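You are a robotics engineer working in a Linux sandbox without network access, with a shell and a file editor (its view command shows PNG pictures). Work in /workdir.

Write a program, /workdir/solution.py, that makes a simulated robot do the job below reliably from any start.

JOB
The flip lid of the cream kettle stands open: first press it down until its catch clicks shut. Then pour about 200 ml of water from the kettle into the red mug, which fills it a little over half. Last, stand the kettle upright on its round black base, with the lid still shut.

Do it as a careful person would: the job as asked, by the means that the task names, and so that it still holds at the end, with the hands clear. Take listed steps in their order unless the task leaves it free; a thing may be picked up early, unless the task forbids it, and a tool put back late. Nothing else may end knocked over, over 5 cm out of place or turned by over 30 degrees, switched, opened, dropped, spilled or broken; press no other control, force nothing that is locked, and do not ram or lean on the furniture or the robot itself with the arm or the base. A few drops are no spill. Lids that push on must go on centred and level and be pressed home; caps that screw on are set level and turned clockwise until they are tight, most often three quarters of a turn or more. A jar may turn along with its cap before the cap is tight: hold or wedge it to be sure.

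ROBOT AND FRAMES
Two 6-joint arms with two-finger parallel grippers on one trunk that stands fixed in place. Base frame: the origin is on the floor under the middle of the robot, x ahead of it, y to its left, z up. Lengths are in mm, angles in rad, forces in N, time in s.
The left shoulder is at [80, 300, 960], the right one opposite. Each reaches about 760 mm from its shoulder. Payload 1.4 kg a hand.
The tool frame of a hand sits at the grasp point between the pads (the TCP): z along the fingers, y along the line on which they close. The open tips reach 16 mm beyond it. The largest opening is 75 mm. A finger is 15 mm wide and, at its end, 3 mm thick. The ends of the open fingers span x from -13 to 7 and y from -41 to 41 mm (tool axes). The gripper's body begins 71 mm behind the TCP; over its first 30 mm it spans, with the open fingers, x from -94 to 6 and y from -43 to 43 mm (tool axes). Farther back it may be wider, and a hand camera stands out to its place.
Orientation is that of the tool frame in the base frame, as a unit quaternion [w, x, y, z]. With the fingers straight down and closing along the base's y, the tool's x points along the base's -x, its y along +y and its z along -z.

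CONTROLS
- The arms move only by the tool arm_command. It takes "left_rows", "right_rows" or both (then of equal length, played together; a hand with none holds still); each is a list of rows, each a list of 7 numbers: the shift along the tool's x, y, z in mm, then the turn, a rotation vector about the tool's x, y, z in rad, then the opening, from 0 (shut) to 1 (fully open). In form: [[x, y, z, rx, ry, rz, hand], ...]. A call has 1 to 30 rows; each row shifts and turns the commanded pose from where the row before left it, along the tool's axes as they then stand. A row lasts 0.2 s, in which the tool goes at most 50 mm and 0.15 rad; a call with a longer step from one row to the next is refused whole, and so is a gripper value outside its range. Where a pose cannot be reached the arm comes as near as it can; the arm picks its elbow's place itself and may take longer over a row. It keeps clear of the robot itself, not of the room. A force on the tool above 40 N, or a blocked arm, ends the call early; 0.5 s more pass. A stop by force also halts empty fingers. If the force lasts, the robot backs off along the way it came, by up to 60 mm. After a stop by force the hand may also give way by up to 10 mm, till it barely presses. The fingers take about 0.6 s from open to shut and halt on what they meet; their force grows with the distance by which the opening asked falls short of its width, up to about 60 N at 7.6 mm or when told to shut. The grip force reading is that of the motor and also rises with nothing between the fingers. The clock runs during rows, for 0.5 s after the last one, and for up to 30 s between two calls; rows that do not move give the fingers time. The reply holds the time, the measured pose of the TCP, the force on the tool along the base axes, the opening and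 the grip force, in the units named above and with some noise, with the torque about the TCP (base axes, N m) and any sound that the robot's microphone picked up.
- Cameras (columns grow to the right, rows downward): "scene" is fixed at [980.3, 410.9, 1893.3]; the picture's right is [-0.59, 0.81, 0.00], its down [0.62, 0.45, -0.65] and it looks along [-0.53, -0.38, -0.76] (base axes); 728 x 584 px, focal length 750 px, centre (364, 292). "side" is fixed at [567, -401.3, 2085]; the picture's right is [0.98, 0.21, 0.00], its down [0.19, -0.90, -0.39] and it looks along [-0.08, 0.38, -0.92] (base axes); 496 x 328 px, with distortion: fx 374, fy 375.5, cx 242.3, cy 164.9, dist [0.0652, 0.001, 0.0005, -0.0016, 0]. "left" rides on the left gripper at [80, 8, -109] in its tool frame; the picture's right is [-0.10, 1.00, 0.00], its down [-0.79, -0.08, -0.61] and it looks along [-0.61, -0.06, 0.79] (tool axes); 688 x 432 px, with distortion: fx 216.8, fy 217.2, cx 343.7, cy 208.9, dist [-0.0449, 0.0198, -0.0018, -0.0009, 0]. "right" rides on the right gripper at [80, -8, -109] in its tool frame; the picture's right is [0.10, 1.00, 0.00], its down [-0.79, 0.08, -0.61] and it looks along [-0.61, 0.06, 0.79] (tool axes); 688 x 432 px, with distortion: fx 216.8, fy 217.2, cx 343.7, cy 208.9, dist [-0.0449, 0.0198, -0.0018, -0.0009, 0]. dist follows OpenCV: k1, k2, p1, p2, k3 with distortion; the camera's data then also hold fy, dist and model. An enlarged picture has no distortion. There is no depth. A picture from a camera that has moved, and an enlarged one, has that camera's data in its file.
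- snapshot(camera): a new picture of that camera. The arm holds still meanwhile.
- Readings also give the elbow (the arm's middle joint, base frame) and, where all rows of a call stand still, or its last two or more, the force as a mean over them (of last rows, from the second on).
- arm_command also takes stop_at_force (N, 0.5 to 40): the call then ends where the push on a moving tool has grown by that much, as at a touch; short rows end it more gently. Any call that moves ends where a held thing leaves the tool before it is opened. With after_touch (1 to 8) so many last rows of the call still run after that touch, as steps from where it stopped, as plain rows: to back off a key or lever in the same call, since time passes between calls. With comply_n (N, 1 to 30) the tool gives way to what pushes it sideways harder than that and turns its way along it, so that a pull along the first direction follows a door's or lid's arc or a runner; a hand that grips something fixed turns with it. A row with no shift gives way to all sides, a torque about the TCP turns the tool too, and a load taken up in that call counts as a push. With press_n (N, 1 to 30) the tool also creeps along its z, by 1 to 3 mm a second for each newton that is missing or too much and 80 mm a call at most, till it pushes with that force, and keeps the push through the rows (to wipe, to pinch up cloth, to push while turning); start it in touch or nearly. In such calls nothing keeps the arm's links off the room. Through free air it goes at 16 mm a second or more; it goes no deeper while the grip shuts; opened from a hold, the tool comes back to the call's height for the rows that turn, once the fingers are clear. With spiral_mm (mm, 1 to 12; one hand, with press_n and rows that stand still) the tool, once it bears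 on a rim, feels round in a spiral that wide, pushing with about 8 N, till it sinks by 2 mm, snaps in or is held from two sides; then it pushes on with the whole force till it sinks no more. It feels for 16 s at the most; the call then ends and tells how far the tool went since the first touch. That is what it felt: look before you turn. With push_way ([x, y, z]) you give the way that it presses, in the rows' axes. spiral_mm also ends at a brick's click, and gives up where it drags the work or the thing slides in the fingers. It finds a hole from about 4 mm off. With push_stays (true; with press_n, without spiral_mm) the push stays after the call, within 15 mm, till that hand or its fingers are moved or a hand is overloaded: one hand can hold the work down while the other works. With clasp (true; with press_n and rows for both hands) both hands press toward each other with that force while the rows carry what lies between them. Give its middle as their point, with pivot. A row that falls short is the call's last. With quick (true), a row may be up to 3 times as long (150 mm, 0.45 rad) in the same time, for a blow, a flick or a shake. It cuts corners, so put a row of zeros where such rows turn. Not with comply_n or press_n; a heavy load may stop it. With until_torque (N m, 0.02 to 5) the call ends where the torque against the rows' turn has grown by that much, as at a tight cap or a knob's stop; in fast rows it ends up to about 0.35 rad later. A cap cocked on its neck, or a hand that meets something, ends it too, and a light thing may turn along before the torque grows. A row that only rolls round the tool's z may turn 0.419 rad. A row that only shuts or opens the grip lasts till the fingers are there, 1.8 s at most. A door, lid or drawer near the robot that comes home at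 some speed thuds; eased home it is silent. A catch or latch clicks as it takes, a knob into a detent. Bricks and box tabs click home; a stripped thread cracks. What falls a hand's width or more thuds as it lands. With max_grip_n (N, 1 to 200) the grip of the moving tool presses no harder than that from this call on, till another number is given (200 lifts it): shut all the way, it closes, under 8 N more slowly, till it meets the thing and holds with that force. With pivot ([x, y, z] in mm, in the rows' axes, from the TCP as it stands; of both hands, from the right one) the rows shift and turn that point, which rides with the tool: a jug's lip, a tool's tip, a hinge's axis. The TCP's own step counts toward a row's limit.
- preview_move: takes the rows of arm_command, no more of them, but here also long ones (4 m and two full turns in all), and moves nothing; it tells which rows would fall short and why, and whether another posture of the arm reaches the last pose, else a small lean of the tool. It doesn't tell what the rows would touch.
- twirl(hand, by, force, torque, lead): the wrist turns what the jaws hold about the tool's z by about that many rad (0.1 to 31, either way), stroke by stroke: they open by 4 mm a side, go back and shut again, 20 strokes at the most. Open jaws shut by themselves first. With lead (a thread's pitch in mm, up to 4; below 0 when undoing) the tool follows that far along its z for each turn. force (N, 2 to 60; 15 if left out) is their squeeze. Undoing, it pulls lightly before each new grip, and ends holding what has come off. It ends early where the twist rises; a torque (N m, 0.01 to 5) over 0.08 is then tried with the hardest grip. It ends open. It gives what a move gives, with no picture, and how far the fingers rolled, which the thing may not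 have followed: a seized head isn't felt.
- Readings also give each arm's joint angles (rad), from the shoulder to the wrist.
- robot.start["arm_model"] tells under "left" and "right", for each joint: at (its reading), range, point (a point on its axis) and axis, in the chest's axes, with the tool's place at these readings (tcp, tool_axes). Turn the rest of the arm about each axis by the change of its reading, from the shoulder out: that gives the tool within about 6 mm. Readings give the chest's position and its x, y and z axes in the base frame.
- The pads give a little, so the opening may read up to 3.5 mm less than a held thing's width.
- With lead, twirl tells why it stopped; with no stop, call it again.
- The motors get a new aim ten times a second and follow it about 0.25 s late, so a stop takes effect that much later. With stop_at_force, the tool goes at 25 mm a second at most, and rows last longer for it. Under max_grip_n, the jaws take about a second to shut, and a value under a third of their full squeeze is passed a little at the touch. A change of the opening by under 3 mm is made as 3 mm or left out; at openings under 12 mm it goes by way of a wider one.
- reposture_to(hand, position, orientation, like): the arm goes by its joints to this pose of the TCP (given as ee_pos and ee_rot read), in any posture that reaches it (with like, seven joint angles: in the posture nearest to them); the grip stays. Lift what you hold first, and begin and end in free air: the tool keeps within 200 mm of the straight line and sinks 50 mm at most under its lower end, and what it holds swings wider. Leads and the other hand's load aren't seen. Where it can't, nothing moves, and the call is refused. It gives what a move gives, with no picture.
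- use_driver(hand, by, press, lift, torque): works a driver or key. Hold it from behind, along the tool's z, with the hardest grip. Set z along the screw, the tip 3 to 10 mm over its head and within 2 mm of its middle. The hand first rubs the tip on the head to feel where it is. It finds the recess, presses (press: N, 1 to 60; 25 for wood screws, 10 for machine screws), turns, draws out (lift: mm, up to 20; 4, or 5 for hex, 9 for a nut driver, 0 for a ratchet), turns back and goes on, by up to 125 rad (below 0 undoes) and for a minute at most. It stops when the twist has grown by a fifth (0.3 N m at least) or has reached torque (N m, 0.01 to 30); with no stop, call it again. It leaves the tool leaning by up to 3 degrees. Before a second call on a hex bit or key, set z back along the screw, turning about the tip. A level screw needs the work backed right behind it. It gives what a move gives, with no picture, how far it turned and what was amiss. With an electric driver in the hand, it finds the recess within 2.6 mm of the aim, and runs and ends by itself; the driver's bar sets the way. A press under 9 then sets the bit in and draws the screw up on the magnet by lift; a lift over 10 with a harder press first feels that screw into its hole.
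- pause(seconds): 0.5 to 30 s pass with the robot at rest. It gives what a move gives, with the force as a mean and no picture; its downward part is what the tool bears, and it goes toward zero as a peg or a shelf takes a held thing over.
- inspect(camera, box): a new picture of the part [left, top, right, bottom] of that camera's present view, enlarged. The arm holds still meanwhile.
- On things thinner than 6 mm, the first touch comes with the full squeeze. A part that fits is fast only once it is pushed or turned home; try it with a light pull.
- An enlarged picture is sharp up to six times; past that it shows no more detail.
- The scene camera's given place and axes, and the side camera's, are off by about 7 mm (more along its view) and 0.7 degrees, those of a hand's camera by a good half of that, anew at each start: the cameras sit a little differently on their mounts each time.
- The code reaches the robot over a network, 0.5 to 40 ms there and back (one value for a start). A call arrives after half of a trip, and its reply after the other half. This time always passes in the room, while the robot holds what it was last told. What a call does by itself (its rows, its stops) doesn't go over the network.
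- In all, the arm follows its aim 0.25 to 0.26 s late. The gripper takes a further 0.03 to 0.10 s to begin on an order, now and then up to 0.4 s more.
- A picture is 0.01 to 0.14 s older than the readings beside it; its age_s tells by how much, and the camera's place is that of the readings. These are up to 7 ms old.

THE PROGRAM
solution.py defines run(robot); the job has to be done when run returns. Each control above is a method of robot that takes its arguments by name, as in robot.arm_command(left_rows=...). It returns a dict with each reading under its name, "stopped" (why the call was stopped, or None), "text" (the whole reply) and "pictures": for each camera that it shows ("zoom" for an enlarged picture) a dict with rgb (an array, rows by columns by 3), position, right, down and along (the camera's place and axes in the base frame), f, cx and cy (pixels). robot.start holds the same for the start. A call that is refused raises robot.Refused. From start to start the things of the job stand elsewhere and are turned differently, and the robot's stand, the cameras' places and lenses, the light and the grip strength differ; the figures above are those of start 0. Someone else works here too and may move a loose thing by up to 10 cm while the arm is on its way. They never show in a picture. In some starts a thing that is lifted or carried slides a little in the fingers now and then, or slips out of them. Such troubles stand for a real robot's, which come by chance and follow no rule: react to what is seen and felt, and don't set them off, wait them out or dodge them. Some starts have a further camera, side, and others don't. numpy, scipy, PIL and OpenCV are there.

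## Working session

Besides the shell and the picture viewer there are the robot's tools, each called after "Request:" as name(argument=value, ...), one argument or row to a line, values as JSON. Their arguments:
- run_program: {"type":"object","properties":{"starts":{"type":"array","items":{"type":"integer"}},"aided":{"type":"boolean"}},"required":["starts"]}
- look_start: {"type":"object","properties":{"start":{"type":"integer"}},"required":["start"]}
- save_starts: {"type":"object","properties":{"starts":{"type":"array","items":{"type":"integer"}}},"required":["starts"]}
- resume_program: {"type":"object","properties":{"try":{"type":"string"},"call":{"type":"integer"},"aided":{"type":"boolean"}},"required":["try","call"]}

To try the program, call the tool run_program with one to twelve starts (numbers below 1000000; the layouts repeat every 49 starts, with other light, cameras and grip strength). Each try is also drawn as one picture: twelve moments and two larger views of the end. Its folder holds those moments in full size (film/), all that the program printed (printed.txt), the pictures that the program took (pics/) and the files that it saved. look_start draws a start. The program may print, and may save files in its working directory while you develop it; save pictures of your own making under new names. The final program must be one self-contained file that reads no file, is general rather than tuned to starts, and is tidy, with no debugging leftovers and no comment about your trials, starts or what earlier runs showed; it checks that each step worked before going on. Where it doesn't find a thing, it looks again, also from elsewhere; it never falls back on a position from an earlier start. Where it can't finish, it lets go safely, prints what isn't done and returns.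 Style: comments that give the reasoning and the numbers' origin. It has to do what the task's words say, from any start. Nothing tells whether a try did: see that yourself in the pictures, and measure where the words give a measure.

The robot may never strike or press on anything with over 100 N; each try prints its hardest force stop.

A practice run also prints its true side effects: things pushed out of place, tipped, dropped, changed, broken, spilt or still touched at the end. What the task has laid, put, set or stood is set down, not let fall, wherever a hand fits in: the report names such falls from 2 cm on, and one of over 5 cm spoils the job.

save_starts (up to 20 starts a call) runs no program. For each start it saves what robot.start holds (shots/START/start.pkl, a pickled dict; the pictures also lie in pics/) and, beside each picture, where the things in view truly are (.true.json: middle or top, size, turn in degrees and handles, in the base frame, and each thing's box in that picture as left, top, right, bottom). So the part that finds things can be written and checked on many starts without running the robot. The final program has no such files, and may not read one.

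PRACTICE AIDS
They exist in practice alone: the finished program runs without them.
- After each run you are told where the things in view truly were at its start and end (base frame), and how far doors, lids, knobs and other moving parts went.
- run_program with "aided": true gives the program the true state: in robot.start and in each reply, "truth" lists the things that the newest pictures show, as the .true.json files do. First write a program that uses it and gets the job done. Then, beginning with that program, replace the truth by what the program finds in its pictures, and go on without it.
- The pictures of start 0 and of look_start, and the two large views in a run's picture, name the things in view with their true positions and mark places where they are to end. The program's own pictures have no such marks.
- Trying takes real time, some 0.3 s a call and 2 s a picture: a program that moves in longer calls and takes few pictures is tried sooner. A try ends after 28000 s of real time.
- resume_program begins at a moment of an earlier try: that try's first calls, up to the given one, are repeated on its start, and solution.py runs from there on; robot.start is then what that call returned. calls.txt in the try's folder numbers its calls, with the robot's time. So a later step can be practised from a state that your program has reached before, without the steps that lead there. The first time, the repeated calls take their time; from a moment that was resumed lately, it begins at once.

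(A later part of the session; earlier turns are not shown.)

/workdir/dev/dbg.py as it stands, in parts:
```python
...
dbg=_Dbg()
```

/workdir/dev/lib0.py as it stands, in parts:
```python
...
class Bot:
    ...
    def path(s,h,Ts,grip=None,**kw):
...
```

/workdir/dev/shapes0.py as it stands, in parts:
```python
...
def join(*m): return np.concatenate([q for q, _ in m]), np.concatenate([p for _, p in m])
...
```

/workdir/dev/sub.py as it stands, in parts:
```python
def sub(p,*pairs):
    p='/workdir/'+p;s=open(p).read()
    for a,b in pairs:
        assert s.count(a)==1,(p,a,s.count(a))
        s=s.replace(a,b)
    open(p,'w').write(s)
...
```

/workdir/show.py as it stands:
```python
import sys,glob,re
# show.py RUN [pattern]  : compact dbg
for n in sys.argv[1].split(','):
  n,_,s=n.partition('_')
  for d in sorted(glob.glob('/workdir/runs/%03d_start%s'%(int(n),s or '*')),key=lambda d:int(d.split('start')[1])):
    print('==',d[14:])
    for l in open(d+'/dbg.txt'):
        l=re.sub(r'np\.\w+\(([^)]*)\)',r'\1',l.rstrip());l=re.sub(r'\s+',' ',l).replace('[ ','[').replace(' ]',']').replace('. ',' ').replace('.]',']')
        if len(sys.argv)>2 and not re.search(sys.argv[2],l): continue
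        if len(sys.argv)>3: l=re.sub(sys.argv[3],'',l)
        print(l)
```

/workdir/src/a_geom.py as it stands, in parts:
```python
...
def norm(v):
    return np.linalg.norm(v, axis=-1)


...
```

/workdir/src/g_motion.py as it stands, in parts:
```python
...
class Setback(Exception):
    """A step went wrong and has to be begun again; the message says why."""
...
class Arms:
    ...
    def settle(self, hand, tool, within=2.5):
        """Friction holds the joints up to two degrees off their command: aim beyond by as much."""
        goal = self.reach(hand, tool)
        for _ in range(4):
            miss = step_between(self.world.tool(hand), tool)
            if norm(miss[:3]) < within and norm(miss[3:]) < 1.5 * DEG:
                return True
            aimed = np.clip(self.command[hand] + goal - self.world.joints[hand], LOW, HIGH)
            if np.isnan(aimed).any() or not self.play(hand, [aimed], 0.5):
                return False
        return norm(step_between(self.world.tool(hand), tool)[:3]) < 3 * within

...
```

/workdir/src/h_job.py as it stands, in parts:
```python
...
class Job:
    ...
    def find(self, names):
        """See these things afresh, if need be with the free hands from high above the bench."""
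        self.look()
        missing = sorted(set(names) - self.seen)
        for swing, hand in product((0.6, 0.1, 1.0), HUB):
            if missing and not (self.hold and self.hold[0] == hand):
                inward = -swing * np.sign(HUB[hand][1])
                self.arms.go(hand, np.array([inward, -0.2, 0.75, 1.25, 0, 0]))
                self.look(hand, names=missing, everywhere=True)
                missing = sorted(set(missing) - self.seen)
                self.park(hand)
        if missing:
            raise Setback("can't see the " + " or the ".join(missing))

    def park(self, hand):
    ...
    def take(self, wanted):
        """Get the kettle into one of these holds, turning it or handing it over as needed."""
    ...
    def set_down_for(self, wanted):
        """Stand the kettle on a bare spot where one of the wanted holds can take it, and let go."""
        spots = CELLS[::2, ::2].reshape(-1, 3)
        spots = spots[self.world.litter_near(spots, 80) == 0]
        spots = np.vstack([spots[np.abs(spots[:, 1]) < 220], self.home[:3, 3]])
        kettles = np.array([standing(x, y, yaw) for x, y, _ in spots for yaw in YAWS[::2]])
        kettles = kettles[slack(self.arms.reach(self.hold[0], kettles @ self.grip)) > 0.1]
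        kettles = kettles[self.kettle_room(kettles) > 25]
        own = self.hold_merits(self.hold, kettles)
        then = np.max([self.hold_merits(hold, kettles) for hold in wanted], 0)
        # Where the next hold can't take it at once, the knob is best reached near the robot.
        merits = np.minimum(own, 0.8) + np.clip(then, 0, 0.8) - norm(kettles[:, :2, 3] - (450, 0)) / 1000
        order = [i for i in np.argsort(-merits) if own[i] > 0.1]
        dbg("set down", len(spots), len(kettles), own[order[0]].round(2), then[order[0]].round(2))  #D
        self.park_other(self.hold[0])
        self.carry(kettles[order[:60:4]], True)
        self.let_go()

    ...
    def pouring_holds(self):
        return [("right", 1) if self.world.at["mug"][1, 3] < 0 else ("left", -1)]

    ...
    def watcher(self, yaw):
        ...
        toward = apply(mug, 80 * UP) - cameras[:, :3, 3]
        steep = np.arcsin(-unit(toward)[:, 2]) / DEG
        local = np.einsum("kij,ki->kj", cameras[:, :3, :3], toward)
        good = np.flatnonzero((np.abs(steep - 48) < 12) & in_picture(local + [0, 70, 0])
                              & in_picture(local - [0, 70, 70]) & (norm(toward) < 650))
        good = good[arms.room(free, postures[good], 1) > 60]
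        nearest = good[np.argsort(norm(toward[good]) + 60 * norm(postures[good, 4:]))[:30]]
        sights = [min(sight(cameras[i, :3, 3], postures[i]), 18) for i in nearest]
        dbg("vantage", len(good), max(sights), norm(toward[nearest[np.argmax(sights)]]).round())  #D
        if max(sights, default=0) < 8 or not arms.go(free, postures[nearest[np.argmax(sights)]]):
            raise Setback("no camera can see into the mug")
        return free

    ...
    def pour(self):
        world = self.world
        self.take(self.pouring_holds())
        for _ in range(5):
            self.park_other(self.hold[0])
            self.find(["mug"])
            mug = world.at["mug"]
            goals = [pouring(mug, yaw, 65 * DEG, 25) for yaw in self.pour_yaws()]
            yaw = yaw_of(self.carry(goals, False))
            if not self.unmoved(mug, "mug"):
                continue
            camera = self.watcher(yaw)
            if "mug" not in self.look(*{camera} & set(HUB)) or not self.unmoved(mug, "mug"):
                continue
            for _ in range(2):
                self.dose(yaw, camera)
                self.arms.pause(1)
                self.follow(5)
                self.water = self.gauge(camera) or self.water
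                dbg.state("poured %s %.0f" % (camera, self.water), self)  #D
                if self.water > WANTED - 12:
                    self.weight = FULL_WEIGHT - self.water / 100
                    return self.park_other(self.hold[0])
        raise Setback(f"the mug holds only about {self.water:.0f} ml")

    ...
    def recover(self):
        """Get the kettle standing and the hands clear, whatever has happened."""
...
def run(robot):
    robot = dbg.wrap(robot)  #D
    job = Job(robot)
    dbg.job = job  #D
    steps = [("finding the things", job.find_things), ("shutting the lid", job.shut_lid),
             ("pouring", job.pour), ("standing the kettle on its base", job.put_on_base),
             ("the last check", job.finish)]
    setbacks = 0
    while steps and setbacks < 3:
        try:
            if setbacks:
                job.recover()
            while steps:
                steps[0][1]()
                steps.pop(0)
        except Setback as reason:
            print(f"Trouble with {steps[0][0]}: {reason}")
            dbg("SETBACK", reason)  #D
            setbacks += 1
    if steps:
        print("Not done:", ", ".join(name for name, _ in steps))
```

```bash
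cd /workdir && cat src/a_geom.py src/b_arm.py src/c_shapes.py src/e_room.py
```

```text
from copy import copy
from itertools import product

import cv2
import numpy as np
from scipy.spatial.transform import Rotation

DEG = np.pi / 180
BENCH = 930.0  # height of the bench top


# ---------------------------------------------------------------- poses (4 x 4, mm)

def turn(vector):
    return Rotation.from_rotvec(vector).as_matrix()


def turn_of(matrix):
    return Rotation.from_matrix(matrix).as_rotvec()


def rx(a):
    c, s = np.cos(a), np.sin(a)
    return np.array([[1, 0, 0], [0, c, -s], [0, s, c]])


def ry(a):
    c, s = np.cos(a), np.sin(a)
    return np.array([[c, 0, s], [0, 1, 0], [-s, 0, c]])


def rz(a):
    c, s = np.cos(a), np.sin(a)
    return np.array([[c, -s, 0], [s, c, 0], [0, 0, 1]])


def pose(rotation=np.eye(3), at=(0, 0, 0)):
    result = np.eye(4)
    result[:3, :3], result[:3, 3] = rotation, at
    return result


def shift(x, y, z):
    return pose(at=(x, y, z))


def inverse(p):
    return pose(p[:3, :3].T, -p[:3, :3].T @ p[:3, 3])


def apply(p, points):
    return np.asarray(points, float) @ p[:3, :3].T + p[:3, 3]


def norm(v):
    return np.linalg.norm(v, axis=-1)


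def unit(v):
    return v / np.maximum(norm(v), 1e-9)[..., None]


def wrap(angle):
    return (angle + np.pi) % (2 * np.pi) - np.pi


def yaw_of(p):
    """Heading of a pose, taken from its y axis so that it also holds for a tipped kettle."""
    return np.arctan2(-p[0, 1], p[1, 1])


def standing(x, y, yaw=0.0, z=BENCH):
    return pose(rz(yaw), (x, y, z))


def raised(p, height):
    return shift(0, 0, height) @ p


def nudged(p, step):
    """A pose shifted by step[:3] and turned about its own origin by step[3:] (base axes)."""
    return pose(turn(step[3:]) @ p[:3, :3], p[:3, 3] + step[:3])


def step_between(a, b):
    return np.r_[b[:3, 3] - a[:3, 3], turn_of(b[:3, :3] @ a[:3, :3].T)]


def frame_along(direction):
    """Three unit rows, the last along the direction."""
    z = unit(direction)
    x = unit(np.cross(z, [0.1, 0.2, 1]))
    return np.array([x, np.cross(z, x), z])

# ---------------------------------------------------------------- the arms
# Link lengths and ranges are those of the robot's arm_model. The joints are, in order:
# swing, shoulder, elbow, wrist pitch, wrist yaw, roll.

HUB = {"left": np.array([60.0, 300, 960]), "right": np.array([60.0, -300, 960])}
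OTHER = {"left": "right", "right": "left"}
LOW = np.array([-2.0, -1.536, 0.3, -1.536, -1.536, -2.059])  # the elbow is straight at 0.24
HIGH = np.array([2.0, 2.059, 3.054, 1.536, 1.536, 2.059])
STIFFNESS = np.array([80.0, 80, 80, 10, 10, 10])  # N m per rad: a load bends each joint by this
UP = np.array([0.0, 0, 1])


def chain(hand, q):
    """Tool poses, joint points and joint axes for any array of joint vectors."""
    q = np.moveaxis(np.asarray(q, float), -1, 0)[..., None]
    out = np.cos(q[0]) * [1, 0, 0] + np.sin(q[0]) * [0, 1, 0]
    side = np.cos(q[0]) * [0, 1, 0] - np.sin(q[0]) * [1, 0, 0]

    def pitched(angle):
        return out * np.cos(angle) - UP * np.sin(angle), out * np.sin(angle) + UP * np.cos(angle)

    shoulder = HUB[hand] + 20 * out
    elbow = shoulder + 264 * pitched(q[1])[1]
    ahead, above = pitched(q[1] + q[2] - np.pi / 2)
    wrist = elbow + 245 * ahead + 60 * above
    ahead, above = pitched(q[1] + q[2] + q[3] - np.pi / 2)
    cross = wrist + 73.9 * ahead
    z = ahead * np.cos(q[4]) + side * np.sin(q[4])
    level = side * np.cos(q[4]) - ahead * np.sin(q[4])
    y = level * np.cos(q[5]) + above * np.sin(q[5])
    x = level * np.sin(q[5]) - above * np.cos(q[5])
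    tool = np.zeros(x.shape[:-1] + (4, 4))
    tool[..., :3, :] = np.stack([x, y, z, cross + 43.7 * x + 166.5 * z], -1)
    tool[..., 3, 3] = 1
    points = np.stack([HUB[hand] + 0 * out, shoulder, elbow, wrist, cross, cross], -2)
    return tool, points, np.stack([UP + 0 * out, side, side, side, above, z], -2)


def tool_at(hand, q):
    return chain(hand, q)[0]


def joints_for(hand, tool):
    """Joint vectors for any array of tool poses, with NaN where the arm is too short."""
    x, y, z, tcp = np.moveaxis(np.asarray(tool)[..., :3, :], -1, 0)
    cross = tcp - 43.7 * x - 166.5 * z - HUB[hand]
    swing = np.arctan2(cross[..., 1], cross[..., 0])
    out = unit(cross * [1, 1, 0])
    pitch = np.arctan2(-z[..., 2], (z * out).sum(-1))
    yaw = np.arcsin(np.clip((z * np.cross(UP, out)).sum(-1), -1, 1))
    above = out * np.sin(pitch)[..., None] + UP * np.cos(pitch)[..., None]
    roll = np.arctan2((y * above).sum(-1), -(x * above).sum(-1))
    far = norm(cross[..., :2]) - 20 - 73.9 * np.cos(pitch)
    high = cross[..., 2] + 73.9 * np.sin(pitch)
    upper, fore = 264, np.hypot(245, 60)
    cosine = (far ** 2 + high ** 2 - upper ** 2 - fore ** 2) / (2 * upper * fore)
    bend = np.arccos(np.where(np.abs(cosine) <= 1, cosine, np.nan))
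    shoulder = np.arctan2(far, high) - np.arctan2(fore * np.sin(bend), upper + fore * cosine)
    elbow = bend + np.arctan2(60, 245)
    return np.stack([swing, shoulder, elbow, pitch - shoulder - elbow + np.pi / 2, yaw, roll], -1)


def slack(q):
    """How far (rad) the tightest joint is from its limit; negative where out of reach.

    A nearly straight elbow has little length left to give: 120 mm of that count as 1 rad."""
    spare = 516 * (1 - np.cos((q[..., 2] - 0.24) / 2)) / 120
    return np.nan_to_num(np.minimum(np.minimum(q - LOW, HIGH - q).min(-1), spare), nan=-9)


def sag(hand, q, point, weight):
    """The angles by which a weight (N) that hangs at a point bends the joints."""
    _, points, axes = chain(hand, q)
    levers = (np.asarray(point)[..., None, :] - points) / 1000
    return (axes * np.cross(levers, -weight * UP)).sum(-1) / STIFFNESS


def aim(heading, pitch, roll=0.0):
    """Tool axes with the fingers along a heading, pitched down; unrolled, the camera is below."""
    return rz(heading) @ ry(pitch) @ rx(roll) @ np.array([[0, 0, 1.0], [0, 1, 0], [-1, 0, 0]])


def camera_mount(hand):
    """The hand camera's right, down and view axes and its place, in the tool frame."""
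    s = 1 if hand == "left" else -1
    along = unit(np.array([-0.61, -0.061 * s, 0.79]))
    right = unit(np.array([-0.1 * s, 1, 0]))
    return pose(np.column_stack([right, np.cross(along, right), along]), (80, 8 * s, -109))


def in_picture(points):
    """For points in a hand camera's frame: whether they lie in the half that the fingers leave."""
    x, y, z = np.moveaxis(points, -1, 0)
    return (np.abs(x) < 1.4 * z) & (y > -0.85 * z) & (y < np.abs(x) - 0.25 * z)


# Balls (x, y, z, radius; tool frame) that cover one shut finger, and the rest of the hand.
FINGER = np.array([[0, 2, 8, 10], [-10, 5, -14, 17], [-12, 10, -45, 22], [-45, 10, -45, 20],
                   [-76, 12, -62, 20]], float)
PALM = np.array([[-20, 22, -86, 28], [-20, -22, -86, 28], [-68, 22, -86, 28], [-68, -22, -86, 28],
                 [-44, 0, -125, 33], [-44, 0, -166, 42], [15, 0, -114, 14], [48, 0, -114, 14],
                 [87, 0, -110, 18]], float)
FINGERS, CAMERA = slice(0, 2 * len(FINGER)), 2 * len(FINGER) + len(PALM) - 1


def arm_balls(hand, q, opening):
    """Centres and radii of the balls round the fingers, the hand and the links."""
    tool, points, _ = chain(hand, q)
    finger = FINGER + [0, 37.5 * opening, 0, 0]
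    own = np.vstack([finger, finger * [1, -1, 1, 1], PALM])
    centres = own[:, :3] @ np.swapaxes(tool[..., :3, :3], -1, -2) + tool[..., None, :3, 3]
    shoulder, elbow, wrist = (points[..., [i], :] for i in (1, 2, 3))
    t = np.linspace(0, 1, 6)[:, None]
    links = [wrist + t * (elbow - wrist), elbow + t[1:] * (shoulder - elbow)]
    return np.concatenate([centres] + links, -2), np.r_[own[:, 3], np.full(11, 48.0)]



# ---------------------------------------------------------------- the things' shapes
# Each shape is a list of four-cornered faces with a paint each; the sizes are the things' own,
# measured along their outlines. Origins are at the middle of the foot, and x points to the handle.

SCENERY, BLACK, STEEL, CREAM, RED, WHITE = range(6)
BRIGHTNESS = np.array([2, 0, 1, 3, 0, 3])  # only the order counts

LID_OPEN = 82 * DEG
HINGE = np.array([61.5, 0, 199])
KNOB = np.array([-14.5, 0, 222])
LIP = np.array([-78.0, 0, 196])
BAR = np.array([125.0, 0, 100])  # where the handle's upright bar is held
MUG_HEIGHT, MUG_BORE, MUG_FLOOR = 95.0, 35.5, 10.5
SEAT = 16.0  # the floor of the base's dish above the bench


def skin(rings, paints):
    """Faces between successive rings of points."""
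    a, b = np.asarray(rings[:-1]), np.asarray(rings[1:])
    faces = np.stack([a, np.roll(a, -1, 1), np.roll(b, -1, 1), b], 2)
    return faces.reshape(-1, 4, 3), np.repeat(np.broadcast_to(paints, len(a)), a.shape[1])


def lathe(profile, angles=np.arange(48) * 7.5 * DEG):
    return np.array([np.c_[r * np.cos(angles), r * np.sin(angles), z + 0 * angles]
                     for r, z in profile])


def tube(path, thick, wide, paint):
    """A handle: an oval section along a path in the x-z plane, with its corners rounded."""
    path = np.asarray(path, float)
    for _ in range(2):
        cuts = np.stack([3 * path[:-1] + path[1:], path[:-1] + 3 * path[1:]], 1) / 4
        path = np.vstack([path[:1], cuts.reshape(-1, 2), path[-1:]])
    c, s = np.cos(np.arange(12) * 30 * DEG), np.sin(np.arange(12) * 30 * DEG)
    return skin([np.c_[x + thick * dz * c, wide * s, z - thick * dx * c]
                 for (x, z), (dx, dz) in zip(path, unit(np.gradient(path, axis=0)))], paint)


def joined(*parts):
    return tuple(np.concatenate(column) for column in zip(*parts))


def lid_pose(angle):
    return pose(ry(angle), HINGE) @ shift(*-HINGE)


def kettle_shape(lid):
    heights = [28, 36.6, 60, 80, 100, 115, 130, 146, 165, 175, 185, 193.4]
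    radii = np.interp(heights, [28, 75, 125, 175, 193.4], [78, 74, 67.9, 62.6, 59.2])
    profile = [(0, 0), (74, 0), (75, 17.3), (78.4, 17.8), *zip(radii, heights),
               (55, 195), (52, 196), (58, 170), (62, 130), (67, 90), (72, 50), (0, 50)]
    # The faces are spaced so that four of them make up the dark level gauge.
    angles = np.interp(np.arange(72), [0, 36, 50, 54, 72], [0, 180, 247.7, 267.3, 360])
    rings = lathe(profile, angles * DEG)
    spout = np.exp(-((angles - 180) / 17.5) ** 2) * np.clip((rings[..., 2] - 158) / 38, 0, 1) ** 1.5
    rings += 18 * spout[..., None] * unit(rings * [1, 1, 0])
    faces, paints = skin(rings, [BLACK] * 2 + [CREAM] * 13 + [STEEL] * 7)
    paints.reshape(-1, 72)[5:11, 50:54] = BLACK
    handle = tube([(74, 37), (124, 50.7), (125.8, 88), (122.8, 151), (113, 183), (60, 179)],
                  10.6, 10.6, BLACK)
    cover = lathe([(0, 193.3), (53, 193.3), (53, 198.3), (57.5, 198.3), (57.5, 201), (40, 201.5),
                   (20, 202), (0, 202)])
    cover[..., 0] = np.maximum(cover[..., 0] - 1, -42.5)  # it is cut straight at the spout
    knob = lathe([(5, 201), (5, 218.4), (9.7, 218.4), (11.7, 221), (11.7, 223), (8.7, 226),
                  (0, 226)], np.arange(16) * 22.5 * DEG) + KNOB * [1, 1, 0]
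    switch = np.array([[(x, w, 25.5), (x, -w, 25.5), (x, -w, 21.2), (x, w, 21.2)]
                       for x, w in ((77, 5), (102, 5), (102, 12.3), (125, 12.3), (125, 0))])
    return joined((faces, paints), handle, skin(switch @ rz(-60 * DEG).T, BLACK),
                  *(skin(apply(lid_pose(lid), part), BLACK) for part in (cover, knob)))


def mug_shape():
    body = lathe([(0, 0), (33.5, 0), (36.5, 4), (39, 16), (39, 40), (39, 65), (38.8, 93.5),
                  (38, 95), (MUG_BORE, 94), (MUG_BORE, 65), (MUG_BORE, 35), (MUG_BORE, MUG_FLOOR),
                  (0, MUG_FLOOR)])
    handle = tube([(39, 25), (57, 29), (71, 47), (71, 70.7), (57, 84.7), (39, 82.7)], 4.4, 7.4, RED)
    return joined(skin(body, [RED] * 6 + [WHITE] * 6), handle)


def base_shape():
    return skin(lathe([(89.5, 0), (89.5, 20), (86.5, 25), (79, 22), (78, SEAT), (40, SEAT),
                       (0, SEAT)]), BLACK)


def fingers_shape(width):
    """The two fingers in the tool frame, from their sections: z, least x, least y, greatest y."""
    sections = [(-60, -93, 2.4, 26.9), (-42, -64, 2.4, 23.3), (-28, -46, 2.4, 17.3),
                (-16, -33, 1.3, 12.1), (-6, -23, 0.5, 9), (2, -16, 0.5, 7.3), (10, -10, 0.7, 6),
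                (16, -5, 0.9, 3.4)]
    return joined(*(skin([[(x, side * (width / 2 + y), z)
                           for x, y in ((x0, y0), (4, y0), (4, y1), (x0, y1))[::side]]
                          for z, x0, y0, y1 in sections], BLACK) for side in (1, -1)))

# ---------------------------------------------------------------- clearances

def can_gap(points, radius, height):
    """Signed distance from an upright can that stands on the origin."""
    out = np.hypot(points[..., 0], points[..., 1]) - radius
    up = np.abs(points[..., 2] - height / 2) - height / 2
    return np.hypot(np.maximum(out, 0), np.maximum(up, 0)) + np.minimum(np.maximum(out, up), 0)


def balls_gap(points, balls):
    return (norm(points[..., None, :] - balls[:, :3]) - balls[:, 3]).min(-1)


# The kettle's handle, spout and switch, and its lid when shut, as balls in the kettle's frame.
KETTLE_BALLS = np.array([[90, 0, 41, 13], [113, 0, 52, 13], [123, 0, 72, 13], [125, 0, 92, 13],
                         [124, 0, 112, 13], [123, 0, 132, 13], [121, 0, 152, 13], [112, 0, 172, 13],
                         [88, 0, 181, 15], [-66, 0, 188, 13], [56, -97, 23, 18]], float)
LID_BALLS = np.array([[-14.5, 0, 219, 13], [30, 0, 196, 26], [3, 36, 196, 24], [3, -36, 196, 24],
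                      [-24, 20, 196, 20], [-24, -20, 196, 20]], float)


def kettle_gap(points, lid=0.0):
    body = can_gap(points, np.interp(points[..., 2], (28, 196), (79, 60)), 202)
    parts = LID_BALLS if lid else LID_BALLS[:1]
    parts = np.c_[apply(lid_pose(lid), parts[:, :3]), parts[:, 3]]
    return np.minimum(body, balls_gap(points, np.vstack([KETTLE_BALLS, parts])))


def mug_gap(points):
    return np.minimum(can_gap(points, 40, MUG_HEIGHT), balls_gap(points, np.array([[50, 0, 57, 29.0]])))
```

```bash
cd /workdir && cat src/d_vision.py; cat dev/dbg.py; cat brief.sh; cat build.py
```

```text
# ---------------------------------------------------------------- finding a shape in a picture

class View:
    """A picture, with its camera where the robot believes it to be."""

    def __init__(self, picture):
        self.eye = np.array(picture["position"], float)
        u, _, v = np.linalg.svd(np.array([picture[k] for k in ("right", "down", "along")], float))
        self.axes = u @ v
        self.f = np.array([picture["f"], picture.get("fy", picture["f"])])
        self.centre = np.array([picture["cx"], picture["cy"]])
        self.distortion = picture.get("dist")
        self.size = np.array(picture["rgb"].shape[1::-1])
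        # Ratios of intensities hardly change with the light, so all tests are on logarithms.
        rgb = cv2.GaussianBlur(picture["rgb"].astype(np.float32), (0, 0), 0.8) + 20
        self.layers = np.log(np.dstack([rgb.mean(2), (rgb[..., 0] / rgb[..., 1]) ** 0.8,
                                        rgb[..., 2] / rgb[..., 0]]))

    def project(self, points):
        local = (points - self.eye) @ self.axes.T
        xy = local[..., :2] / np.maximum(local[..., 2:], 1)
        if self.distortion is not None:
            k1, k2, p1, p2 = self.distortion[:4]
            x, y = xy[..., 0], xy[..., 1]
            r = np.minimum(x * x + y * y, 4)
            xy = xy * (1 + k1 * r + k2 * r * r)[..., None] + np.stack(
                [2 * p1 * x * y + p2 * (r + 2 * x * x), p1 * (r + 2 * y * y) + 2 * p2 * x * y], -1)
        return xy * self.f + self.centre

    def sample(self, points):
        """Brightness, redness and blueness at rows of points; NaN outside the picture."""
        uv = np.clip(self.project(points) - 0.5, -9, 9999).astype(np.float32)
        return cv2.remap(self.layers, uv[..., 0], uv[..., 1], cv2.INTER_LINEAR,
                         borderValue=(np.nan,) * 3)

    def grain(self, point):
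        """The size of a pixel at a point, in mm."""
        return norm(point - self.eye) / self.f[0]


def outline(shape, eye, spacing):
    """Points on the borders between paints as seen from the eye, found by painting the shape.

    Gives the points, their outward normals across the view, and for each the signs by which
    brightness and redness should fall from inside to outside."""
    faces, paints = shape
    middles = faces.mean(1)
    normals = np.cross(faces[:, 2] - faces[:, 0], faces[:, 3] - faces[:, 1])
    order = np.argsort(-norm(middles - eye))
    order = order[((eye - middles) * normals).sum(1)[order] > 0]
    ahead = (middles.min(0) + middles.max(0)) / 2 - eye
    axes, f = frame_along(ahead), norm(ahead) / 0.4  # 0.4 mm to a pixel
    local = (faces - eye) @ axes.T
    uv = f * local[..., :2] / np.maximum(local[..., 2:], 20)
    corner = np.maximum(uv.min((0, 1)), -900) - 8
    size = (np.minimum(uv.max((0, 1)), 900) - corner + 8).astype(int)
    face_at = np.full(size[::-1], -1, np.int32)
    corners = np.round((uv - corner) * 16).astype(np.int32)
    for i in order:
        cv2.fillConvexPoly(face_at, corners[i], int(i), shift=4)
    paint, depth = np.r_[paints, SCENERY], np.r_[local[..., 2].mean(1), np.inf]
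    painted, found = paint.astype(np.uint8)[face_at], []
    for own in np.unique(paints):
        mask = (painted == own).astype(np.uint8)
        for border in cv2.findContours(mask, cv2.RETR_LIST, cv2.CHAIN_APPROX_NONE)[0]:
            border, every = border[:, 0], int(spacing / 0.4)
            out = unit((np.roll(border, -5, 0) - np.roll(border, 5, 0))[::every, ::-1] * [-1.0, 1])
            border = border[::every]
            near = np.round(border + np.array([-5, -2, 4, 7])[:, None, None] * out).astype(int)
            near = np.clip(near, 0, size - 1)
            deep, inner, outer, far = face_at[near[..., 1], near[..., 0]]
            other = paint[outer]
            clean = ((paint[deep] == own) & (paint[inner] == own) & (paint[far] == other)
                     & ((other == SCENERY) | (other > own)))
            rays = np.c_[(border + corner) / f, np.ones(len(border))]
            face = np.where(depth[inner] <= depth[outer], inner, outer)
            plane, ends = normals[face] @ axes.T, local[face]
            hit = (plane * ends[:, 0]).sum(1) / np.minimum((plane * rays).sum(1), -1e-9)
            points = eye + (rays * hit.clip(ends[..., 2].min(1), ends[..., 2].max(1))[:, None]) @ axes
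            across = unit(np.cross(np.cross(rays, np.c_[out, np.zeros(len(out))]), rays)) @ axes
            redder = float(own == RED) - (other == RED)
            brighter = np.sign(BRIGHTNESS[own] - BRIGHTNESS[other]) * (redder == 0)
            found.append(np.c_[points, across, brighter, redder, 0 * redder][clean])
    return np.split(np.vstack(found), 3, axis=1)


def outline_at(view, shape, at, spacing):
    points, normals, signs = outline(shape, apply(inverse(at), view.eye), spacing)
    return apply(at, points), normals @ at[:3, :3].T, signs


def contrast(view, points, normals, signs, width):
    """From -1 to 1 for each point: whether the picture has the expected edge about there."""
    fall = view.sample(points - width * normals) - view.sample(points + width * normals)
    return np.nan_to_num(np.tanh((fall * signs).sum(-1) / 0.4))


def nearest_edges(view, points, normals, signs, reach, step):
    """How far out the expected edge lies from each point, and how clear it is (NaN: unseen)."""
    offsets = np.arange(-reach - 2 * step, reach + 2.01 * step, step)
    line = view.sample(points[:, None] + offsets[:, None] * normals[:, None])
    line = (line * signs[:, None]).sum(2)
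    fall, offsets = np.nan_to_num(line[:, :-2] - line[:, 2:]), offsets[2:-2]
    before, here, after = fall[:, :-2], fall[:, 1:-1], fall[:, 2:]
    merit = (here >= before) * (here > after) * np.tanh(here / 0.25)
    merit *= np.exp(-0.8 * (offsets / reach) ** 2)
    best = np.arange(len(points)), merit.argmax(1)
    a, b, c = before[best], here[best], after[best]
    offset = offsets[best[1]] + step * np.clip((a - c) / 2 / np.minimum(a - 2 * b + c, -1e-6), -1, 1)
    return offset, np.tanh(b / 0.15) * (merit[best] > 0.1) + 0 * line.sum(1)


def slopes_of(points, normals, at):
    """How the outline's points move outward for each part of a step of the pose."""
    return np.c_[normals, np.cross(points - at[:3, 3], normals)]


def slide_into_place(view, at, points, normals, signs, span):
    """The pose moved across the view, by up to span, to where the outline matches best."""
    ahead = points.mean(0) - view.eye
    steps = np.arange(-span, span + 1, 3.0)
    shifts = np.stack(np.meshgrid(steps, steps), -1).reshape(-1, 2) @ frame_along(ahead)[:2]
    scale = norm(points - view.eye)[:, None] / norm(ahead)
    score = contrast(view, points + shifts[:, None] * scale, normals, signs, 3.6).mean(1)
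    swing = turn(np.cross(ahead, shifts[score.argmax()]) / norm(ahead) ** 2)
    return pose(swing, view.eye) @ shift(*-view.eye) @ at


def fit(view, shape, expected, spread, visible):
    """Lay a shape's outline on the picture's edges, from an expected pose and its covariance.

    Gives the pose, its new covariance, which points of the outline (4 mm apart) show in the
    picture, and the share of those that lie on an edge."""
    points, normals, signs = outline_at(view, shape, expected, 8)
    shown = visible(points) & ~np.isnan(view.sample(points[None])[0, :, 0])
    if shown.sum() < 10:
        return expected, spread, shown, 0.0
    slopes = slopes_of(points, normals, expected)[shown]
    doubt = np.sqrt(np.percentile(((slopes @ spread) * slopes).sum(1), 80))
    at, prior = expected, np.linalg.inv(spread)
    if doubt > 2.5:
        at = slide_into_place(view, at, points[shown], normals[shown], signs[shown], min(3.5 * doubt, 75))
    grain = view.grain(points[shown].mean(0))
    noise = np.hypot(0.5, 0.5 * grain)  # of one edge point: the shape's error and half a pixel
    for reach in (14, 11, 9, 7, 5, 3.5, 3)[0 if doubt > 6 else 3:]:
        reach = max(reach, 2 * grain)
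        points, normals, signs = outline_at(view, shape, at, 4)
        offset, clear = nearest_edges(view, points, normals, signs, reach, max(reach / 10, 0.8 * grain))
        shown = visible(points) & ~np.isnan(clear)
        clear, slopes = np.where(shown, clear, 0), slopes_of(points, normals, at)
        step, back = np.zeros(6), step_between(at, expected)
        for _ in range(6):
            miss = offset - slopes @ step
            # Neighbouring points err together, so four of them count as one.
            weight = clear / (1 + (4 * miss / reach) ** 2) / (4 * max(noise, reach / 6) ** 2)
            after = np.linalg.inv(prior + slopes.T @ (slopes * weight[:, None]))
            step = after @ (slopes.T @ (weight * offset) + prior @ back)
        at = nudged(at, step)
    hits = (clear > 0.3) & (np.abs(miss) < 2 * noise)
    fit.last = dict(P=points[shown], off=np.where(hits, 0, 9)[shown], w=clear[shown], miss=miss[shown], N=normals[shown], signs=signs[shown])  #D
    return at, after, shown, hits.sum() / max(shown.sum(), 1)


def search_bench(view, shape, visible, onto, middles):
    """The three likeliest poses of a shape that stands within 145 mm of one of the middles.

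    onto is the pose that takes the true bench to where it appears to this camera."""
    def matches(x, y, yaw, shifts, spacing, width, counts):
        at = onto @ standing(x, y, yaw)
        points, normals, signs = outline_at(view, shape, at, spacing)
        moved = points + (shifts @ onto[:3, :2].T)[:, None]
        return (contrast(view, moved, normals, signs, width) * counts(points)).sum(1)

    square = np.mgrid[-144:145:8.0, -144:145:8.0].reshape(2, -1).T
    spots = np.vstack([square + middle for middle in middles])
    score = np.concatenate([np.max([matches(*middle, yaw, square, 14, 7, lambda points: 1)
                                    for yaw in np.arange(8) * 45 * DEG], 0) for middle in middles])
    around, found = np.mgrid[-20:21:4.0, -20:21:4.0].reshape(2, -1).T, []
    for _ in range(5):
        spot = spots[score.argmax()]
        score[norm(spots - spot) < 40] = -np.inf
        for yaw in np.arange(30) * 12 * DEG:
            match = matches(*spot, yaw, around, 8, 4, visible)
            found.append((match.max(), standing(*spot + around[match.argmax()], yaw)))
    return [at for _, at in sorted(found, key=lambda entry: -entry[0])[:3]]


# ---------------------------------------------------------------- the water in the mug

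DEPTHS = np.arange(4, 80, 0.5)  # over the mug's floor
ML_PER_MM = np.pi * MUG_BORE ** 2 / 1000


def far_wall(mug, eye):
    """Rows of points, one for each of DEPTHS, on the inner wall that faces the eye, and which of
    them show through the mug's mouth."""
    eye = apply(inverse(mug), eye)
    wall = lathe([(MUG_BORE, MUG_FLOOR + depth) for depth in DEPTHS],
                 np.arctan2(-eye[1], -eye[0]) + np.linspace(-60, 60, 25) * DEG)
    mouth = wall + (eye - wall) * (MUG_HEIGHT - wall[..., 2:]) / (eye[2] - wall[..., 2:])
    return apply(mug, wall), norm(mouth[..., :2]) < MUG_BORE - 2


def water_in(view, wall, shown):
    """The water in ml; 0 where its edge doesn't show.

    The water is bluer than the mug's inside. A median along the wall leaves out the stream."""
    blue = np.ma.masked_invalid(np.where(shown, view.sample(wall)[..., 2], np.nan))
    fall = blue[:-6] - blue[6:]
    step = np.ma.median(fall, axis=1).filled(0) * (fall.count(1) >= 4)
    water_in.step = step  #D
    if step.max() < 0.06:
        return 0.0
    near = (np.abs(np.arange(len(step)) - step.argmax()) < 6) & (step > step.max() / 2)
    return ML_PER_MM * DEPTHS[3:-3][near].mean()
import json,pickle,time as _time
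exec(open('/workdir/dev/truthlib.py').read())
class _Wrap:
    def __init__(s,r): s.r=r;s.start=r.start;s.Refused=r.Refused;dbg.truth={};s.note(r.start)
    def note(s,o):
        if 'clock' in o: dbg.clock=o['clock']
        if 'truth' in o:
            try: dbg.truth.update(true_things(o));dbg.raw=o['truth']
            except Exception as e: pass
        if 'heard' in o.get('text',''): dbg('heard:',o['text'].split('heard')[-1][:60].replace('\n',' '))
        return o
    def __getattr__(s,n):
        def f(**k):
            if n in('snapshot','inspect'): dbg.keep(n,k)
            dbg.calls+=1;return s.note(getattr(s.r,n)(**k))
        return f
class _Dbg:
    clock=0;calls=0;truth={};LOG=[];quiet=False;f=None
    job=None;npic=0
    def wrap(s,r): s.LOG=[];s.f=open('dbg.txt','w');s.sf=open('states.pkl','wb');s.calls=s.npic=0;s.job=None;return _Wrap(r)
    def keep(s,n,k):
        j=s.job
        pickle.dump(dict(calls=s.calls,pic=s.npic,kind=n,camera=k['camera'],clock=s.clock,truth=dict(s.truth),world={a:b for a,b in vars(j.world).items() if a not in('shapes','first')},arms={a:b for a,b in vars(j.arms).items() if a not in('robot','world')},job={a:b for a,b in vars(j).items() if a not in('robot','world','arms','hull')}),s.sf);s.sf.flush();s.npic+=1
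    def __call__(s,*a): print('%d %.0fs'%(s.calls,s.clock),*a,file=s.f,flush=True)
    def see(s,c,n,found,w):
        if found is False and n in w.at: s('  miss',c,n,np.array(w.last).round(2))
    def state(s,tag,job,goal=None):
        w=job.world;K=w.at['kettle'];o=kdesc(K)
        if 'kettle' in s.truth:
            o+=' err %s'%pdiff(s.truth['kettle'],K)
            if tag.startswith('pour') and 'mug' in s.truth: o+=' lip %s'%(apply(s.truth['kettle'],LIP)-s.truth['mug'][:3,3]-[0,0,95]).round()
        if goal is not None: o+=' off %s'%pdiff(goal,K)
        if job.hold: o+=' grip %s'%pdiff(on_handle(job.hold[1]),job.grip)
        s(tag,o)
        s.LOG.append(dict(tag=tag,calls=s.calls,at=dict(w.at),truth=dict(s.truth),q=dict(w.joints),cmd=dict(job.arms.command),x=w.x.copy(),hold=job.hold,grip=job.grip,weight=job.weight,goal=goal,place=w.place));pickle.dump(s.LOG,open('log.pkl','wb'))
    def load(s,tag,job,goal):
        h=job.hold[0];w=job.world;q=w.joints[h];K=w.tool(h)@inverse(job.grip)
        s('   dq',((q-job.arms.command[h])/DEG).round(1),'model',(sag(h,q,(K@MASS_CENTRE)[:3],job.weight)/DEG).round(1),'q',(q/DEG).round())
    def zoom(s,job,cam):
        v=job.snapshot(cam) if cam in HUB else View(job.robot.start['pictures'][cam]);P=apply(job.world.onto(cam)@job.world.at['mug'],[0,0,80]);u=v.project(P);r=60/v.grain(P)
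        job.robot.inspect(camera=cam,box=[int(x) for x in np.r_[np.clip(u-r,0,v.size-9),np.clip(u+r,9,v.size)]])
dbg=_Dbg()
#!/bin/bash
# brief.sh RUN : one line a start
python /workdir/show.py $1 'SETBACK|STOP|miss|searched|take|grasp|poured|seat|vantage|no mug|go .*short|end' ' \[\d+ -?\d+ \d+\] yaw.*' | cut -c1-130 | sed "s/('right', /R/g; s/('left', /L/g; s/ None//; s/-36.16/x/; s/now //; s/grasp w/w/" | paste -sd'|' | sed 's/|==/\n==/g; s/[0-9]* [0-9]*s //g'
import sys,glob,re
src=''.join(open(f).read() for f in sorted(glob.glob('/workdir/src/[a-z]_*.py')))
if 'final' in sys.argv:
    src=''.join(l for l in src.splitlines(True) if not l.rstrip().endswith('#D'))
else:
    src+='\n\n'+open('/workdir/dev/dbg.py').read()+''.join(open(f).read() for f in sys.argv[1:])
open('/workdir/solution.py','w').write(src);compile(src,'solution.py','exec');print(len(src.splitlines()),'lines')
```

```bash
cd /workdir && cat dev/sub.py && python - <<'E'
import sys; sys.path.insert(0,'dev')
from sub import *
p='src/h_job.py'
sub(p,
('''        """See these things afresh, if need be with the free hands from high above the bench."""
''','''        """See these things afresh, if need be with the free hands from high above the bench.

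        An arm that holds the kettle may hide one of them till it has moved on."""
'''),
('''        if missing:
            raise Setback("can't see the " + " or the ".join(missing))
''','''        if missing and not self.hold:
            raise Setback("can't see the " + " or the ".join(missing))
'''),
('''        world = self.world
        self.take(self.pouring_holds())
        for _ in range(5):
''','''        world = self.world
        self.find(["mug"])
        self.take(self.pouring_holds())
        for _ in range(5):
'''),
('''        dbg("set down", len(spots), len(kettles), own[order[0]].round(2), then[order[0]].round(2))  #D
''','''        dbg("set down", len(spots), len(kettles), own[order[:1]].round(2), then[order[:1]].round(2))  #D
'''),
('''max(sights), norm(toward[nearest[np.argmax(sights)]]).round())  #D''','''sights)  #D'''),
('''    setbacks = 0
    while steps and setbacks < 3:
        try:
            if setbacks:
                job.recover()
            while steps:
                steps[0][1]()
                steps.pop(0)
        except Setback as reason:
            print(f"Trouble with {steps[0][0]}: {reason}")
            dbg("SETBACK", reason)  #D
            setbacks += 1
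    if steps:
        print("Not done:", ", ".join(name for name, _ in steps))
''','''    for tries_left in (3, 2, 1, 0):
        try:
            while steps:
                steps[0][1]()
                steps.pop(0)
            return print(f"Done: the mug holds about {job.water:.0f} ml.")
        except (Setback, robot.Refused) as reason:
            print(f"Trouble with {steps[0][0]}: {reason}")
            dbg("SETBACK", reason)  #D
        try:
            job.recover()
        except (Setback, robot.Refused) as reason:
            print(f"Trouble with getting clear: {reason}")
            dbg("SETBACK clear", reason)  #D
    print("Not done:", ", ".join(name for name, _ in steps))
'''),
('for tries_left in (3, 2, 1, 0):','for _ in range(4):'),
)
E
python build.py
```

```text
def sub(p,*pairs):
    p='/workdir/'+p;s=open(p).read()
    for a,b in pairs:
        assert s.count(a)==1,(p,a,s.count(a))
        s=s.replace(a,b)
    open(p,'w').write(s)
def between(p,a,b,new):
    """replace from the start of a up to (not including) b"""
    p='/workdir/'+p;s=open(p).read();assert s.count(a)==1,(a,s.count(a));i=s.index(a);j=s.index(b,i+len(a)) if b else len(s)
    open(p,'w').write(s[:i]+new+s[j:])
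1686 lines
```

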